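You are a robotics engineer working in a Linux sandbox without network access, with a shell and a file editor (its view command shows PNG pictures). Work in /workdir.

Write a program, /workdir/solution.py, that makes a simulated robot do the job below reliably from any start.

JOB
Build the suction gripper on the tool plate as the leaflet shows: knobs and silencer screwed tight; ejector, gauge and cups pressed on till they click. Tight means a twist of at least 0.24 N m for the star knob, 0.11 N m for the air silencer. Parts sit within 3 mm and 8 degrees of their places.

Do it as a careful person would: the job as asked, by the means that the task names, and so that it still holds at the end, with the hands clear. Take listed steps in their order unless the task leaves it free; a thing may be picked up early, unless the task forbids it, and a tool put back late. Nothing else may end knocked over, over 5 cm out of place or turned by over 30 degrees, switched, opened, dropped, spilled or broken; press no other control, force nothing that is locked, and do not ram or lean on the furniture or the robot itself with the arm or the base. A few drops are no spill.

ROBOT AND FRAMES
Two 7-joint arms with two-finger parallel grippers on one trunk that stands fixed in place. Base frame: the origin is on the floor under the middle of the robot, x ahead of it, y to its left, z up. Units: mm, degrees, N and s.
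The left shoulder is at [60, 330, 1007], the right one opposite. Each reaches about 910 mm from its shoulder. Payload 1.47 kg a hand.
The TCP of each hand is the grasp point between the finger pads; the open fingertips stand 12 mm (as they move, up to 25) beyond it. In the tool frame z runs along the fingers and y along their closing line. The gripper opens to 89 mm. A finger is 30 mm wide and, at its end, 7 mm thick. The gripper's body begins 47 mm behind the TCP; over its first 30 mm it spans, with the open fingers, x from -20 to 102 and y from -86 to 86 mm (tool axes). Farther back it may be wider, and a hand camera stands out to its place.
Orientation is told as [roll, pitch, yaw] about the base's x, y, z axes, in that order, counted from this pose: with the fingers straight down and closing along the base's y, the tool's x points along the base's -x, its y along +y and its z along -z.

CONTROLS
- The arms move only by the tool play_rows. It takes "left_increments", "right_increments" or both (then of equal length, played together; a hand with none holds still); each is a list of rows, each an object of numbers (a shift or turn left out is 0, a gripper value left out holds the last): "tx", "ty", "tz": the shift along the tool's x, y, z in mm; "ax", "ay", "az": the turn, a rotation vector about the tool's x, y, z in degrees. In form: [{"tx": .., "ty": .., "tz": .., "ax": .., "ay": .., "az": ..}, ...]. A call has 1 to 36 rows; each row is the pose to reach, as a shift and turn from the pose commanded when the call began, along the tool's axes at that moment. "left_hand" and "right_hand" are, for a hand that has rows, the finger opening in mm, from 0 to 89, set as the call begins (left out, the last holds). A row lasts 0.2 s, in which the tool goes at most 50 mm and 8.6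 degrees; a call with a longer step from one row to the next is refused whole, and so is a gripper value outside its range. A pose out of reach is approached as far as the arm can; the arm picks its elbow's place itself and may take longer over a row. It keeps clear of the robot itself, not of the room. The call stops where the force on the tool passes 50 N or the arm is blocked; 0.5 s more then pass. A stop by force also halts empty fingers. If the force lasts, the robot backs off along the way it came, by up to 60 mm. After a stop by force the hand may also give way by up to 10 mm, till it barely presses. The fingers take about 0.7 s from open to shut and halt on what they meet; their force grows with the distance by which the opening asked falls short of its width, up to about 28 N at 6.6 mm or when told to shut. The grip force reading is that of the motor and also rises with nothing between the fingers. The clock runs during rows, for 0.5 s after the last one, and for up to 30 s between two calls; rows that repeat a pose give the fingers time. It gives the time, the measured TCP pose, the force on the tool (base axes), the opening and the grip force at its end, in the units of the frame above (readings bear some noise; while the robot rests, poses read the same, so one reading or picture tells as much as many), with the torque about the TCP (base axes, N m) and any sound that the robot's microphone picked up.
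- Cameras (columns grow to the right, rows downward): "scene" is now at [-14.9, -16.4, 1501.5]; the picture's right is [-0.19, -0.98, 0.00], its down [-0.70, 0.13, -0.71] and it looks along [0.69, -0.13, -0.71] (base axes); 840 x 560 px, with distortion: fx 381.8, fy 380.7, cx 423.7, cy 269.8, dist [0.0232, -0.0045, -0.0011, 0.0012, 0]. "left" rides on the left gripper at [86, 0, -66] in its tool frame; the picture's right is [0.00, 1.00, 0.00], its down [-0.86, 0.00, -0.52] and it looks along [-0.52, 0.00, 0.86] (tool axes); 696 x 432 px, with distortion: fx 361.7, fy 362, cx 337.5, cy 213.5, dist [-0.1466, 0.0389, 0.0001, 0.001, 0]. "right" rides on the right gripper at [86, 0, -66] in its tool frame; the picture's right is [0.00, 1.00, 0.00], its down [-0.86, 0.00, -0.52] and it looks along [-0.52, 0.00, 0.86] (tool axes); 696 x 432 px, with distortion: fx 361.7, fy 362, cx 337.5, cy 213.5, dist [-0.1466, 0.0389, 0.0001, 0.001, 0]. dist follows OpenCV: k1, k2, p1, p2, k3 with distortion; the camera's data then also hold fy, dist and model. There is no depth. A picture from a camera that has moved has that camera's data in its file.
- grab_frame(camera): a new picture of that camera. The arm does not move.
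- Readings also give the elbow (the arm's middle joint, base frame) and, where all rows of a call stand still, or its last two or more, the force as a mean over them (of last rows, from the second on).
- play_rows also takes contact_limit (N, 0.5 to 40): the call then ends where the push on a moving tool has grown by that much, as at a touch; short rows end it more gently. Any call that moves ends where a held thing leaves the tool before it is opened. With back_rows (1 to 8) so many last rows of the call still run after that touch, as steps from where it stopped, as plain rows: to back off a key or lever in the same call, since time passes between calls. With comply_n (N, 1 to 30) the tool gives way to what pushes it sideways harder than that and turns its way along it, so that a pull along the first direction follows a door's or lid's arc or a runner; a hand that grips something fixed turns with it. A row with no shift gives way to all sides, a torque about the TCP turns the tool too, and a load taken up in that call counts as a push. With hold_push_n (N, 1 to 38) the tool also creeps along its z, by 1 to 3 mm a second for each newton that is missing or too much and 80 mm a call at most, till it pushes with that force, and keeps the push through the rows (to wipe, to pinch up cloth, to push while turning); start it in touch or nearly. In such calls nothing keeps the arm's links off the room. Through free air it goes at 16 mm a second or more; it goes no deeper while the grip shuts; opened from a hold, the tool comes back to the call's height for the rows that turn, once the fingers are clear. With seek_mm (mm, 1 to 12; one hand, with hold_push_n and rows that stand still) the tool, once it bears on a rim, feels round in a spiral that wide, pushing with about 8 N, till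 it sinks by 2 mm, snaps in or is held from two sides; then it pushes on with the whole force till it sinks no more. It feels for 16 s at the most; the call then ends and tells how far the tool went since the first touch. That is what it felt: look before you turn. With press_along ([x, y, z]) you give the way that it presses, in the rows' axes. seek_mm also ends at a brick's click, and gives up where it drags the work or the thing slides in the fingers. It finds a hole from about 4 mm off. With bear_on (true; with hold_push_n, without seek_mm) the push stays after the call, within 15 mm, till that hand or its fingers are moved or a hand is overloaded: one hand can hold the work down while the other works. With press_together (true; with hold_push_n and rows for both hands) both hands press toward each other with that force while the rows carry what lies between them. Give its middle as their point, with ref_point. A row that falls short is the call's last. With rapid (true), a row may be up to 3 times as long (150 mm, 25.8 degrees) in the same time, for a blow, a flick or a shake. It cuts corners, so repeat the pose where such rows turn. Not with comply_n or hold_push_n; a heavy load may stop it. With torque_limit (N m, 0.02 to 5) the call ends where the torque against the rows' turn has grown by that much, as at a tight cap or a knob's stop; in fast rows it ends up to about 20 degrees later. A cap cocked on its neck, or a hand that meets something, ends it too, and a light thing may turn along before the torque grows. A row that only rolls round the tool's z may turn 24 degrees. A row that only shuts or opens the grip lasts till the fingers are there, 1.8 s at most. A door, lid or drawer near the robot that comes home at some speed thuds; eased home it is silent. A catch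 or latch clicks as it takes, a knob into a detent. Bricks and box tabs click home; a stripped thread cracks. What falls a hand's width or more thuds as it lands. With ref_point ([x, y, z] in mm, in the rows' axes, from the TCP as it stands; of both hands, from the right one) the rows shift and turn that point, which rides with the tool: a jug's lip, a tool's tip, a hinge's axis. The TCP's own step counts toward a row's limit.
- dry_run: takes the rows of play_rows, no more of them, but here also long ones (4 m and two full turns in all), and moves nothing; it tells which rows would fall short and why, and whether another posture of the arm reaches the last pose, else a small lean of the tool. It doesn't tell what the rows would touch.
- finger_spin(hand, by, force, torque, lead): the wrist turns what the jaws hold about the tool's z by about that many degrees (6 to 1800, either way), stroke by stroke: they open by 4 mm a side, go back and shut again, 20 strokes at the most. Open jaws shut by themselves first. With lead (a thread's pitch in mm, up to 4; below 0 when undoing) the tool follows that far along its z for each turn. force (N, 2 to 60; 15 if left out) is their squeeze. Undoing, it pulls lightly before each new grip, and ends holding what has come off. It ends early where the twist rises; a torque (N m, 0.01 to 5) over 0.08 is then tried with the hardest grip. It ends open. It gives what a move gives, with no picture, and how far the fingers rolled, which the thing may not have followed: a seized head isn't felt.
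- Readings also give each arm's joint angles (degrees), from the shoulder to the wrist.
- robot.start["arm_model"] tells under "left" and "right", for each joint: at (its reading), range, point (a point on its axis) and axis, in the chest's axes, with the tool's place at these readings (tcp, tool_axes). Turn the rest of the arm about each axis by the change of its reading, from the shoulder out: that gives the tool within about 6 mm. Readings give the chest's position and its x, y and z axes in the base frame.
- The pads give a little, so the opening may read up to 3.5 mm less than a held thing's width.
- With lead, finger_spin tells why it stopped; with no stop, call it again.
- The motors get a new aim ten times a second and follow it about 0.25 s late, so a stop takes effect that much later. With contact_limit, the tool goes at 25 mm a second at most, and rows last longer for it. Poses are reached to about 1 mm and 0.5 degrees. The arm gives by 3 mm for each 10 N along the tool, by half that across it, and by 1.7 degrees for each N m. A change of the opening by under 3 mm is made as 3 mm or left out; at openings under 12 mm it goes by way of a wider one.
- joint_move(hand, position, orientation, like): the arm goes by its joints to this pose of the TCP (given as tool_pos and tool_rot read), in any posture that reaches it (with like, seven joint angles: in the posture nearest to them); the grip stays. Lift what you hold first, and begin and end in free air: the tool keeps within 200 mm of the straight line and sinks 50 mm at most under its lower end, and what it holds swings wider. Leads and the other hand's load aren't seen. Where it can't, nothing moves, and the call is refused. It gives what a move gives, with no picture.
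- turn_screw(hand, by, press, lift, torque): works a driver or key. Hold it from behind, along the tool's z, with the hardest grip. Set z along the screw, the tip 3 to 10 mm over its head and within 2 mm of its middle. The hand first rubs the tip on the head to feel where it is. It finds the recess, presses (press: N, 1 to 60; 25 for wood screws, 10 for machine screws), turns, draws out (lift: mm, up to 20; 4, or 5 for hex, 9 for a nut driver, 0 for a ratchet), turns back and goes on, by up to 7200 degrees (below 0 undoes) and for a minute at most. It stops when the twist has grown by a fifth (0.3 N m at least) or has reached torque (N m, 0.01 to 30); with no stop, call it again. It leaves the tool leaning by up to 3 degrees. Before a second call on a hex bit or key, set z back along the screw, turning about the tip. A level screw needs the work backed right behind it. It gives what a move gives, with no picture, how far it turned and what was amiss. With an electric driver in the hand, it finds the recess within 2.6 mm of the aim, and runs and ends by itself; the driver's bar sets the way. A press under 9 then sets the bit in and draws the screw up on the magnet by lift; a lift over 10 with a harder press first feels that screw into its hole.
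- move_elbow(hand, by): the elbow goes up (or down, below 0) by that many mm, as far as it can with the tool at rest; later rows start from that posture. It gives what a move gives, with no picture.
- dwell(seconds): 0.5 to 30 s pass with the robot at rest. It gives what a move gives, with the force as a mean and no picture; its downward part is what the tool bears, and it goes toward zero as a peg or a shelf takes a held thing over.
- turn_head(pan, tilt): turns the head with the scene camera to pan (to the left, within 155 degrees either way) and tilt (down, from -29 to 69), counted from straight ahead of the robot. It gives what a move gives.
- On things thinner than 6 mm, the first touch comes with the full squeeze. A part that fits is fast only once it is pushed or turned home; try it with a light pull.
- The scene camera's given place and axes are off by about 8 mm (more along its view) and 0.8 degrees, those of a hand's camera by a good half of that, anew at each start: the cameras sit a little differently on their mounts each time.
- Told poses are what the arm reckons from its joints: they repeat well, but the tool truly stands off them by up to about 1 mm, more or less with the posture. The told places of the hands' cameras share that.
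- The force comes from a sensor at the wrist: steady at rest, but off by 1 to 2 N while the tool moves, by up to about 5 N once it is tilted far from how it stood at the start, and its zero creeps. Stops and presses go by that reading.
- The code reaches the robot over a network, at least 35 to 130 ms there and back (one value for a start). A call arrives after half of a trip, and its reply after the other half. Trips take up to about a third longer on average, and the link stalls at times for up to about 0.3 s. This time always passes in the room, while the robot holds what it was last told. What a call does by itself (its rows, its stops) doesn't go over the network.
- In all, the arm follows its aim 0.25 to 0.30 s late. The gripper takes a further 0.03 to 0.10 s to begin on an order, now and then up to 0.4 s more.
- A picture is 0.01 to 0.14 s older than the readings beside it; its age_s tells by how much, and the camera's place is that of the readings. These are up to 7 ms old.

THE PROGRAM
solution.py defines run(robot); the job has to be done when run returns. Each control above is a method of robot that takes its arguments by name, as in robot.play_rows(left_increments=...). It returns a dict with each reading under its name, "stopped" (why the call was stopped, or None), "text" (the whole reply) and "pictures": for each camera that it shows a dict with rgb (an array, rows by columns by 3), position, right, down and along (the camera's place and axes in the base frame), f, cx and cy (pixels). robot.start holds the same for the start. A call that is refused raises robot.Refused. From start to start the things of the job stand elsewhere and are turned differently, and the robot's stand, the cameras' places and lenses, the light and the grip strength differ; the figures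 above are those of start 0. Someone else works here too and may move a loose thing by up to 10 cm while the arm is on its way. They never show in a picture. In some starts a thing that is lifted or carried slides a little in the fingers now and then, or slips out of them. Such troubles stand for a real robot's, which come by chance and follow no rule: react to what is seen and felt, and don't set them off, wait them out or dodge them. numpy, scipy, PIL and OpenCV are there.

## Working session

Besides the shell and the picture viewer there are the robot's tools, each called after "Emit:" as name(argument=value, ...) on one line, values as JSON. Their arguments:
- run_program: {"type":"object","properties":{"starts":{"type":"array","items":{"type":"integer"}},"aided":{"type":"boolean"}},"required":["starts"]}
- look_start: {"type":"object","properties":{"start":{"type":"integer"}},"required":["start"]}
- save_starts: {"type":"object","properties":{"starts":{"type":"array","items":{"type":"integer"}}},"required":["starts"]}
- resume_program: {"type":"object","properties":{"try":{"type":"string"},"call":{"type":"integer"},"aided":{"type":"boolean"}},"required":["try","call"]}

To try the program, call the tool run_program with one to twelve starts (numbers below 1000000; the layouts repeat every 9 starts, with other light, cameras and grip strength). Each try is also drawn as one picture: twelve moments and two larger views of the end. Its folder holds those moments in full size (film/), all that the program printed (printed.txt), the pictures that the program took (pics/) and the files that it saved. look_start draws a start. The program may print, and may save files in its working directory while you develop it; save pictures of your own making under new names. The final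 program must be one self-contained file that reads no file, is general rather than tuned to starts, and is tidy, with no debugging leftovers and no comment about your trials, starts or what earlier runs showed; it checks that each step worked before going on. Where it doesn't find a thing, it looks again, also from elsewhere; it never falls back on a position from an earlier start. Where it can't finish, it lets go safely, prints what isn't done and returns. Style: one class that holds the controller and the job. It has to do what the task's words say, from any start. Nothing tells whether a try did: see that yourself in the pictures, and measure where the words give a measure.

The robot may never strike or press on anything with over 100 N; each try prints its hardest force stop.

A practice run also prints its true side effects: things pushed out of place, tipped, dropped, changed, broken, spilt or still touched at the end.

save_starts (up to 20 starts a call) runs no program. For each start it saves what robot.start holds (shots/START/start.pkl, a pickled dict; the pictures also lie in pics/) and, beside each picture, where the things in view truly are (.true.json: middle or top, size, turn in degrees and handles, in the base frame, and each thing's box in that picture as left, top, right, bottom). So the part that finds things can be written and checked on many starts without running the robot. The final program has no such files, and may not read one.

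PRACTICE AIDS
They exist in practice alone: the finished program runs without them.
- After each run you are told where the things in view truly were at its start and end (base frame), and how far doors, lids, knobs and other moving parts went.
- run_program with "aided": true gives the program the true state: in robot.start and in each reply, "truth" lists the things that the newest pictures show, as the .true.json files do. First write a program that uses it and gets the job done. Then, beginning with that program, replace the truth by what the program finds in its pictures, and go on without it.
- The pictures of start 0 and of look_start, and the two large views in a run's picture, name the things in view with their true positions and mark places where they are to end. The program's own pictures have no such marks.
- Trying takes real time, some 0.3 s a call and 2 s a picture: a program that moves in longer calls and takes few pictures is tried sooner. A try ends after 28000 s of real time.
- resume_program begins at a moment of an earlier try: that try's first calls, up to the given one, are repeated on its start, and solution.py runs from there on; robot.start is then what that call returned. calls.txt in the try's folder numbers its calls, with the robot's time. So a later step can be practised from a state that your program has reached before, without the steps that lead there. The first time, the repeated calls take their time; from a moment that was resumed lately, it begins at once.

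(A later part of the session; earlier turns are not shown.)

View /workdir/pics/m.png

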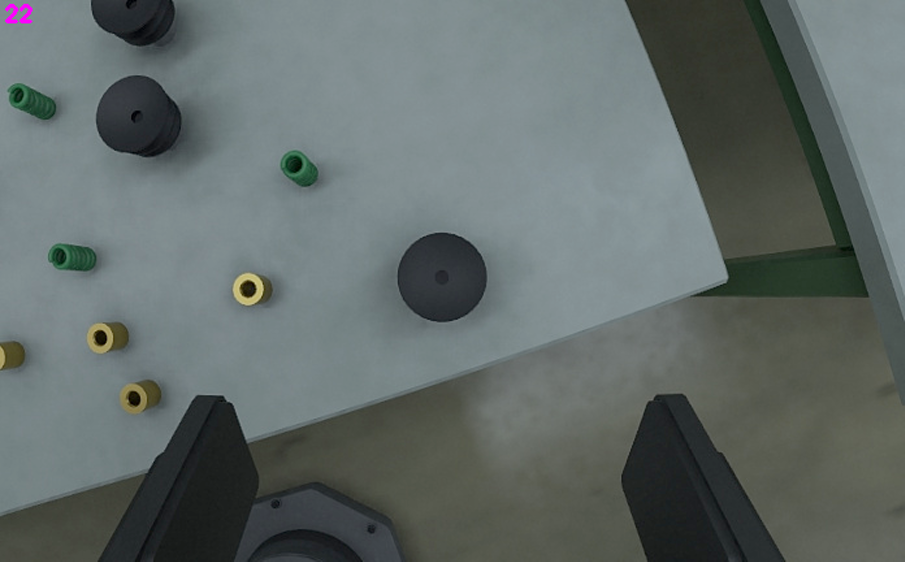

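View /workdir/runs/026_start4/film.png

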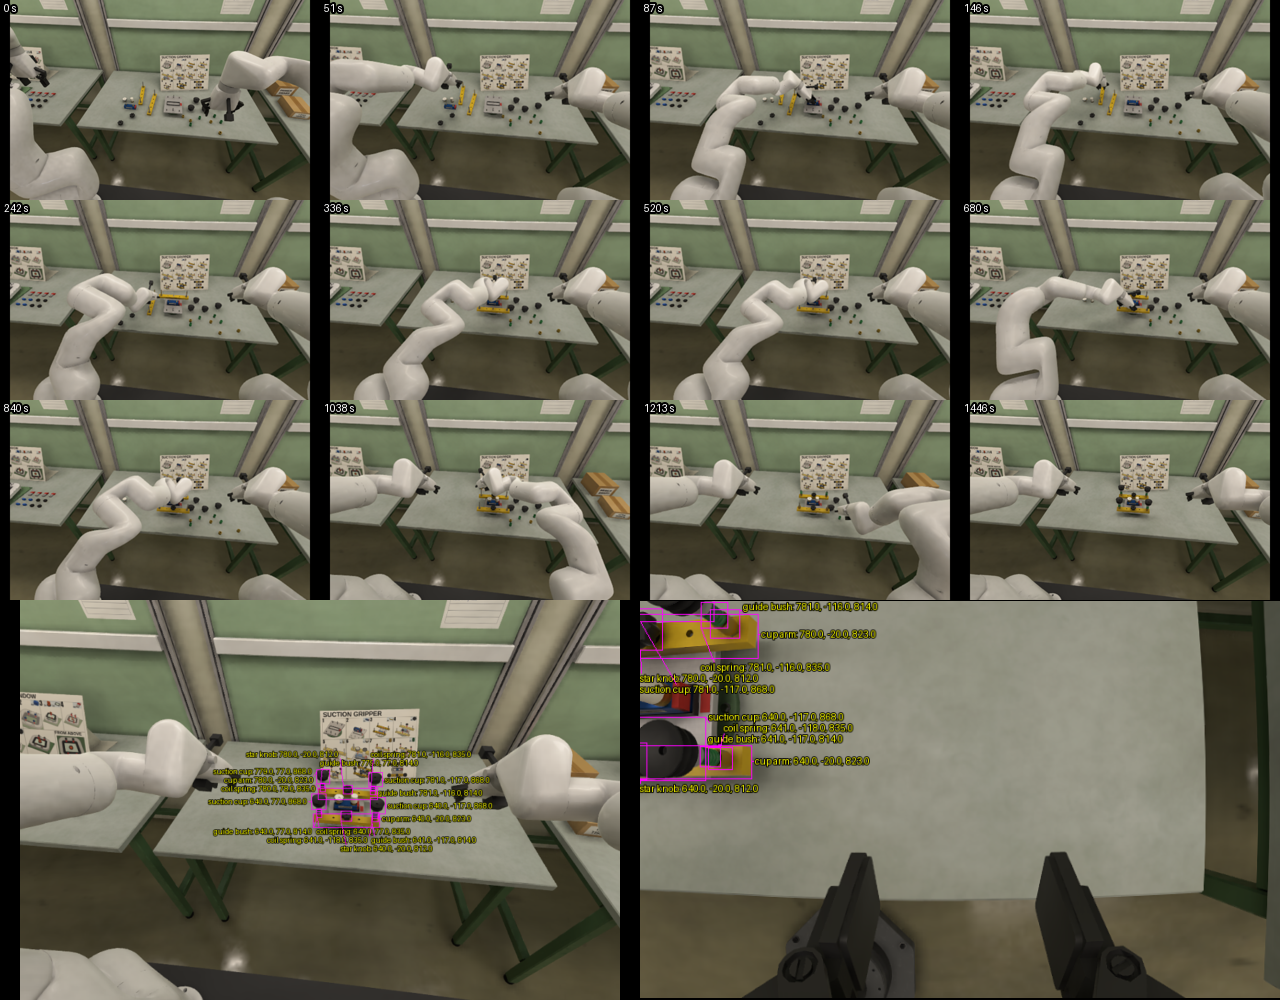

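Emit:
run_program(starts=[1,2,3,5,6,7,8], aided=true)

```text
start 1: the program ran to its end; ended at 1481 s after 914 calls; force stops 0; side effects: none; picture: runs/028_start1/film.png
truly, at the start (base frame, mm): cup arm middle [674.0, 128.0, 778.0], turned -29.0 degrees; guide bush middle [638.0, -148.0, 748.0], turned 60.0 degrees; coil spring middle [638.0, -204.0, 753.0], turned 57.0 degrees; guide bush middle [525.0, -154.0, 748.0], turned 55.0 degrees; coil spring middle [629.0, -289.0, 753.0], turned 124.0 degrees; cup arm middle [791.0, 247.0, 778.0], turned -3.0 degrees; guide bush middle [555.0, -216.0, 748.0], turned 66.0 degrees; coil spring middle [582.0, -286.0, 753.0], turned 59.0 degrees; guide bush middle [673.0, -405.0, 748.0], turned 111.0 degrees; coil spring middle [649.0, -334.0, 753.0], turned 53.0 degrees; star knob middle [578.0, 243.0, 751.0], turned 89.0 degrees; suction cup middle [717.0, -162.0, 760.0], turned 63.0 degrees; suction cup middle [735.0, -250.0, 760.0], turned 101.0 degrees; star knob middle [568.0, 319.0, 751.0], turned 109.0 degrees; suction cup middle [800.0, -220.0, 760.0], turned 90.0 degrees; suction cup middle [734.0, -355.0, 760.0], turned 100.0 degrees
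truly, at the end (base frame, mm): cup arm middle [640.0, -20.0, 823.0], turned -90.0 degrees; guide bush middle [640.0, -117.0, 814.0], turned 72.0 degrees; coil spring middle [780.0, 78.0, 835.0], turned 75.0 degrees; guide bush middle [780.0, 78.0, 814.0], turned 65.0 degrees; coil spring middle [781.0, -116.0, 835.0], turned 135.0 degrees; cup arm middle [780.0, -19.0, 823.0], turned -90.0 degrees; guide bush middle [781.0, -116.0, 814.0], turned 71.0 degrees; coil spring middle [640.0, -116.0, 835.0], turned 79.0 degrees; guide bush middle [641.0, 78.0, 814.0], turned 161.0 degrees; coil spring middle [640.0, 78.0, 835.0], turned 73.0 degrees; star knob middle [780.0, -20.0, 812.0], turned 84.0 degrees; suction cup middle [639.0, -117.0, 868.0], turned 21.0 degrees; suction cup middle [640.0, 77.0, 868.0], turned 131.0 degrees; star knob middle [640.0, -20.0, 812.0], turned 74.0 degrees; suction cup middle [779.0, 78.0, 868.0], turned 109.0 degrees; suction cup middle [781.0, -116.0, 868.0], turned 121.0 degrees
Trouble: a part slipped out of the fingers.
Trouble: a part slipped out of the fingers.
Trouble: a move was refused (it found no way there; nothing moved).
The suction gripper is built.

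start 2: the program ran to its end; ended at 781 s after 519 calls; force stops 0; side effects: none; picture: runs/028_start2/film.png
truly, at the start (base frame, mm): cup arm middle [671.0, 156.0, 778.0], turned 14.0 degrees; guide bush middle [527.0, -222.0, 748.0], turned 58.0 degrees; coil spring middle [693.0, -228.0, 753.0], turned 82.0 degrees; guide bush middle [694.0, -169.0, 748.0], turned 74.0 degrees; coil spring middle [623.0, -261.0, 753.0], turned 111.0 degrees; cup arm middle [666.0, 237.0, 778.0], turned 2.0 degrees; guide bush middle [571.0, -281.0, 748.0], turned 111.0 degrees; coil spring middle [522.0, -304.0, 753.0], turned 69.0 degrees; guide bush middle [578.0, -388.0, 748.0], turned 58.0 degrees; coil spring middle [753.0, -376.0, 753.0], turned 102.0 degrees; star knob middle [626.0, 320.0, 751.0], turned 74.0 degrees; suction cup middle [591.0, -127.0, 760.0], turned 127.0 degrees; suction cup middle [730.0, -290.0, 760.0], turned 100.0 degrees; star knob middle [542.0, 355.0, 751.0], turned 79.0 degrees; suction cup middle [780.0, -210.0, 760.0], turned 112.0 degrees; suction cup middle [824.0, -325.0, 760.0], turned 72.0 degrees
truly, at the end (base frame, mm): cup arm middle [640.0, -20.0, 823.0], turned -90.0 degrees; guide bush middle [527.0, -222.0, 748.0], turned 58.0 degrees; coil spring middle [693.0, -228.0, 753.0], turned 82.0 degrees; guide bush middle [694.0, -169.0, 748.0], turned 74.0 degrees; coil spring middle [623.0, -261.0, 753.0], turned 111.0 degrees; cup arm middle [780.0, -20.0, 823.0], turned -90.0 degrees; guide bush middle [571.0, -281.0, 748.0], turned 111.0 degrees; coil spring middle [522.0, -304.0, 753.0], turned 69.0 degrees; guide bush middle [578.0, -388.0, 748.0], turned 58.0 degrees; coil spring middle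 [753.0, -376.0, 753.0], turned 102.0 degrees; star knob middle [630.0, 323.0, 751.0], turned 127.0 degrees; suction cup middle [591.0, -127.0, 760.0], turned 127.0 degrees; suction cup middle [730.0, -290.0, 760.0], turned 100.0 degrees; star knob middle [780.0, -20.0, 812.0], turned 51.0 degrees; suction cup middle [780.0, -210.0, 760.0], turned 112.0 degrees; suction cup middle [824.0, -325.0, 760.0], turned 72.0 degrees
Trouble: a move was refused (it found no way there; nothing moved).
Trouble: a move was refused (it found no way there; nothing moved).
Trouble: a move was refused (it found no way there; nothing moved).
Stopped: no knob was found that could be picked up. Not put on: 1 x knob, 1 x silencer, 1 x gauge, 4 x bush, 4 x spring, 4 x cup

start 3: the program ran to its end; ended at 1677 s after 1003 calls; force stops 0; side effects: none; picture: runs/028_start3/film.png
truly, at the start (base frame, mm): cup arm middle [702.0, 125.0, 778.0], turned 12.0 degrees; guide bush middle [535.0, -188.0, 748.0], turned 98.0 degrees; coil spring middle [676.0, -184.0, 753.0], turned 75.0 degrees; guide bush middle [588.0, -189.0, 748.0], turned 64.0 degrees; coil spring middle [532.0, -236.0, 753.0], turned 113.0 degrees; cup arm middle [736.0, 249.0, 778.0], turned 9.0 degrees; guide bush middle [513.0, -282.0, 748.0], turned 71.0 degrees; coil spring middle [564.0, -301.0, 753.0], turned 117.0 degrees; guide bush middle [678.0, -453.0, 748.0], turned 68.0 degrees; coil spring middle [519.0, -382.0, 753.0], turned 54.0 degrees; star knob middle [544.0, 235.0, 751.0], turned 56.0 degrees; suction cup middle [735.0, -236.0, 760.0], turned 92.0 degrees; suction cup middle [704.0, -334.0, 760.0], turned 87.0 degrees; star knob middle [564.0, 421.0, 751.0], turned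 114.0 degrees; suction cup middle [738.0, -155.0, 760.0], turned 64.0 degrees; suction cup middle [787.0, -345.0, 760.0], turned 97.0 degrees
truly, at the end (base frame, mm): cup arm middle [640.0, -20.0, 823.0], turned -90.0 degrees; guide bush middle [640.0, -117.0, 814.0], turned 108.0 degrees; coil spring middle [640.0, -116.0, 835.0], turned 55.0 degrees; guide bush middle [640.0, 78.0, 814.0], turned 94.0 degrees; coil spring middle [781.0, 78.0, 835.0], turned 134.0 degrees; cup arm middle [780.0, -19.0, 823.0], turned -90.0 degrees; guide bush middle [780.0, -116.0, 814.0], turned 81.0 degrees; coil spring middle [780.0, -116.0, 835.0], turned 137.0 degrees; guide bush middle [781.0, 78.0, 814.0], turned 108.0 degrees; coil spring middle [640.0, 77.0, 835.0], turned 94.0 degrees; star knob middle [780.0, -20.0, 812.0], turned 55.0 degrees; suction cup middle [640.0, -117.0, 868.0], turned 101.0 degrees; suction cup middle [780.0, 78.0, 868.0], turned 116.0 degrees; star knob middle [640.0, -20.0, 812.0], turned -2.0 degrees; suction cup middle [640.0, 77.0, 868.0], turned 74.0 degrees; suction cup middle [780.0, -116.0, 868.0], turned 119.0 degrees
Trouble: a part slipped out of the fingers.
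Trouble: a part slipped out of the fingers.
The suction gripper is built.

start 5: the program ran to its end; ended at 1895 s after 1172 calls; force stops 0; side effects: none; picture: runs/028_start5/film.png
truly, at the start (base frame, mm): cup arm middle [674.0, 141.0, 778.0], turned 17.0 degrees; guide bush middle [585.0, -191.0, 748.0], turned 103.0 degrees; coil spring middle [563.0, -114.0, 753.0], turned 82.0 degrees; guide bush middle [573.0, -273.0, 748.0], turned 56.0 degrees; coil spring middle [743.0, -263.0, 753.0], turned 54.0 degrees; cup arm middle [681.0, 245.0, 778.0], turned -4.0 degrees; guide bush middle [530.0, -284.0, 748.0], turned 58.0 degrees; coil spring middle [629.0, -267.0, 753.0], turned 100.0 degrees; guide bush middle [571.0, -378.0, 748.0], turned 96.0 degrees; coil spring middle [631.0, -429.0, 753.0], turned 93.0 degrees; star knob middle [544.0, 335.0, 751.0], turned 95.0 degrees; suction cup middle [712.0, -161.0, 760.0], turned 108.0 degrees; suction cup middle [690.0, -347.0, 760.0], turned 93.0 degrees; star knob middle [576.0, 396.0, 751.0], turned 74.0 degrees; suction cup middle [817.0, -121.0, 760.0], turned 107.0 degrees; suction cup middle [765.0, -359.0, 760.0], turned 61.0 degrees
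truly, at the end (base frame, mm): cup arm middle [640.0, -20.0, 823.0], turned -90.0 degrees; guide bush middle [640.0, 77.0, 814.0], turned 123.0 degrees; coil spring middle [781.0, -116.0, 835.0], turned 82.0 degrees; guide bush middle [779.0, 77.0, 814.0], turned 76.0 degrees; coil spring middle [641.0, -116.0, 835.0], turned 65.0 degrees; cup arm middle [780.0, -20.0, 823.0], turned -90.0 degrees; guide bush middle [640.0, -117.0, 814.0], turned 82.0 degrees; coil spring middle [640.0, 78.0, 835.0], turned 119.0 degrees; guide bush middle [781.0, -117.0, 814.0], turned 126.0 degrees; coil spring middle [780.0, 78.0, 835.0], turned 124.0 degrees; star knob middle [780.0, -20.0, 812.0], turned 85.0 degrees; suction cup middle [640.0, -117.0, 868.0], turned 58.0 degrees; suction cup middle [779.0, 77.0, 868.0], turned 123.0 degrees; star knob middle [640.0, -20.0, 812.0], turned 22.0 degrees; suction cup middle [781.0, -117.0, 868.0], turned 97.0 degrees; suction cup middle [640.0, 77.0, 868.0], turned 100.0 degrees
Trouble: a move was refused (it found no way there; nothing moved).
Trouble: a move was refused (it found no way there; nothing moved).
Trouble: a move was refused (it found no way there; nothing moved).
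Trouble: a move was refused (it found no way there; nothing moved).
Trouble: a part slipped out of the fingers.
Trouble: a move was refused (it found no way there; nothing moved).
Trouble: a move was refused (it found no way there; nothing moved).
The suction gripper is built.

start 6: the program ran to its end; ended at 1443 s after 898 calls; force stops 0; side effects: none; picture: runs/028_start6/film.png
truly, at the start (base frame, mm): cup arm middle [638.0, 132.0, 778.0], turned -10.0 degrees; guide bush middle [599.0, -76.0, 748.0], turned 63.0 degrees; coil spring middle [531.0, -65.0, 753.0], turned 50.0 degrees; guide bush middle [653.0, -142.0, 748.0], turned 79.0 degrees; coil spring middle [549.0, -166.0, 753.0], turned 88.0 degrees; cup arm middle [731.0, 219.0, 778.0], turned 1.0 degrees; guide bush middle [584.0, -204.0, 748.0], turned 116.0 degrees; coil spring middle [702.0, -203.0, 753.0], turned 84.0 degrees; guide bush middle [539.0, -372.0, 748.0], turned 72.0 degrees; coil spring middle [555.0, -278.0, 753.0], turned 118.0 degrees; star knob middle [533.0, 296.0, 751.0], turned 118.0 degrees; suction cup middle [715.0, -147.0, 760.0], turned 103.0 degrees; suction cup middle [701.0, -258.0, 760.0], turned 90.0 degrees; star knob middle [716.0, 285.0, 751.0], turned 77.0 degrees; suction cup middle [804.0, -239.0, 760.0], turned 107.0 degrees; suction cup middle [743.0, -343.0, 760.0], turned 70.0 degrees
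truly, at the end (base frame, mm): cup arm middle [780.0, -20.0, 823.0], turned -90.0 degrees; guide bush middle [640.0, 77.0, 814.0], turned 104.0 degrees; coil spring middle [780.0, 78.0, 835.0], turned 50.0 degrees; guide bush middle [641.0, -116.0, 814.0], turned 0.0 degrees; coil spring middle [780.0, -117.0, 835.0], turned 79.0 degrees; cup arm middle [640.0, -20.0, 823.0], turned -90.0 degrees; guide bush middle [780.0, -116.0, 814.0], turned 132.0 degrees; coil spring middle [641.0, -117.0, 835.0], turned 114.0 degrees; guide bush middle [780.0, 78.0, 814.0], turned 103.0 degrees; coil spring middle [640.0, 78.0, 835.0], turned 138.0 degrees; star knob middle [640.0, -20.0, 812.0], turned 100.0 degrees; suction cup middle [780.0, 77.0, 868.0], turned 124.0 degrees; suction cup middle [639.0, 77.0, 868.0], turned 120.0 degrees; star knob middle [780.0, -20.0, 812.0], turned 52.0 degrees; suction cup middle [780.0, -117.0, 868.0], turned 118.0 degrees; suction cup middle [640.0, -117.0, 868.0], turned 91.0 degrees
The suction gripper is built.

start 7: the program ran to its end; ended at 1745 s after 1096 calls; force stops 0; side effects: none; picture: runs/028_start7/film.png
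truly, at the start (base frame, mm): cup arm middle [719.0, 122.0, 778.0], turned 18.0 degrees; guide bush middle [638.0, -168.0, 748.0], turned 74.0 degrees; coil spring middle [725.0, -136.0, 753.0], turned 92.0 degrees; guide bush middle [570.0, -157.0, 748.0], turned 74.0 degrees; coil spring middle [602.0, -255.0, 753.0], turned 76.0 degrees; cup arm middle [696.0, 241.0, 778.0], turned 2.0 degrees; guide bush middle [525.0, -281.0, 748.0], turned 100.0 degrees; coil spring middle [575.0, -205.0, 753.0], turned 118.0 degrees; guide bush middle [561.0, -352.0, 748.0], turned 80.0 degrees; coil spring middle [568.0, -310.0, 753.0], turned 59.0 degrees; star knob middle [598.0, 329.0, 751.0], turned 74.0 degrees; suction cup middle [705.0, -203.0, 760.0], turned 91.0 degrees; suction cup middle [687.0, -273.0, 760.0], turned 80.0 degrees; star knob middle [584.0, 390.0, 751.0], turned 106.0 degrees; suction cup middle [773.0, -221.0, 760.0], turned 92.0 degrees; suction cup middle [701.0, -368.0, 760.0], turned 116.0 degrees
truly, at the end (base frame, mm): cup arm middle [640.0, -20.0, 823.0], turned -90.0 degrees; guide bush middle [640.0, -117.0, 814.0], turned 55.0 degrees; coil spring middle [640.0, -116.0, 835.0], turned 52.0 degrees; guide bush middle [780.0, 78.0, 814.0], turned 83.0 degrees; coil spring middle [780.0, 78.0, 835.0], turned 97.0 degrees; cup arm middle [780.0, -19.0, 823.0], turned -90.0 degrees; guide bush middle [781.0, -116.0, 814.0], turned 110.0 degrees; coil spring middle [640.0, 77.0, 835.0], turned 138.0 degrees; guide bush middle [640.0, 77.0, 814.0], turned 110.0 degrees; coil spring middle [781.0, -117.0, 835.0], turned 61.0 degrees; star knob middle [640.0, -20.0, 812.0], turned 48.0 degrees; suction cup middle [640.0, -117.0, 868.0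], turned 91.0 degrees; suction cup middle [640.0, 77.0, 868.0], turned 120.0 degrees; star knob middle [780.0, -20.0, 812.0], turned 77.0 degrees; suction cup middle [780.0, 78.0, 868.0], turned 111.0 degrees; suction cup middle [780.0, -116.0, 868.0], turned 141.0 degrees
Trouble: the arm did not slide home.
Trouble: a move was refused (it found no way there; nothing moved).
The suction gripper is built.

start 8: the program ran to its end; ended at 1609 s after 967 calls; force stops 0; side effects: none; picture: runs/028_start8/film.png
truly, at the start (base frame, mm): cup arm middle [686.0, 136.0, 778.0], turned 16.0 degrees; guide bush middle [543.0, -136.0, 748.0], turned 80.0 degrees; coil spring middle [643.0, -145.0, 753.0], turned 80.0 degrees; guide bush middle [558.0, -273.0, 748.0], turned 108.0 degrees; coil spring middle [522.0, -223.0, 753.0], turned 57.0 degrees; cup arm middle [701.0, 243.0, 778.0], turned 2.0 degrees; guide bush middle [520.0, -269.0, 748.0], turned 82.0 degrees; coil spring middle [648.0, -326.0, 753.0], turned 86.0 degrees; guide bush middle [686.0, -364.0, 748.0], turned 101.0 degrees; coil spring middle [564.0, -337.0, 753.0], turned 75.0 degrees; star knob middle [525.0, 259.0, 751.0], turned 69.0 degrees; suction cup middle [744.0, -144.0, 760.0], turned 82.0 degrees; suction cup middle [584.0, -196.0, 760.0], turned 78.0 degrees; star knob middle [580.0, 396.0, 751.0], turned 84.0 degrees; suction cup middle [690.0, -251.0, 760.0], turned 108.0 degrees; suction cup middle [785.0, -309.0, 760.0], turned 56.0 degrees
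truly, at the end (base frame, mm): cup arm middle [640.0, -20.0, 823.0], turned -90.0 degrees; guide bush middle [780.0, 78.0, 814.0], turned 90.0 degrees; coil spring middle [639.0, -117.0, 835.0], turned -5.0 degrees; guide bush middle [781.0, -116.0, 814.0], turned 119.0 degrees; coil spring middle [639.0, 78.0, 835.0], turned 77.0 degrees; cup arm middle [780.0, -19.0, 823.0], turned -90.0 degrees; guide bush middle [639.0, 78.0, 814.0], turned 112.0 degrees; coil spring middle [780.0, 77.0, 835.0], turned 116.0 degrees; guide bush middle [640.0, -117.0, 814.0], turned 149.0 degrees; coil spring middle [780.0, -116.0, 835.0], turned 95.0 degrees; star knob middle [640.0, -20.0, 812.0], turned 50.0 degrees; suction cup middle [640.0, 77.0, 868.0], turned 102.0 degrees; suction cup middle [640.0, -117.0, 868.0], turned 88.0 degrees; star knob middle [780.0, -20.0, 812.0], turned 60.0 degrees; suction cup middle [780.0, -116.0, 868.0], turned 119.0 degrees; suction cup middle [780.0, 78.0, 868.0], turned 86.0 degrees
Trouble: a move was refused (it found no way there; nothing moved).
Trouble: a move was refused (it found no way there; nothing moved).
The suction gripper is built.
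```

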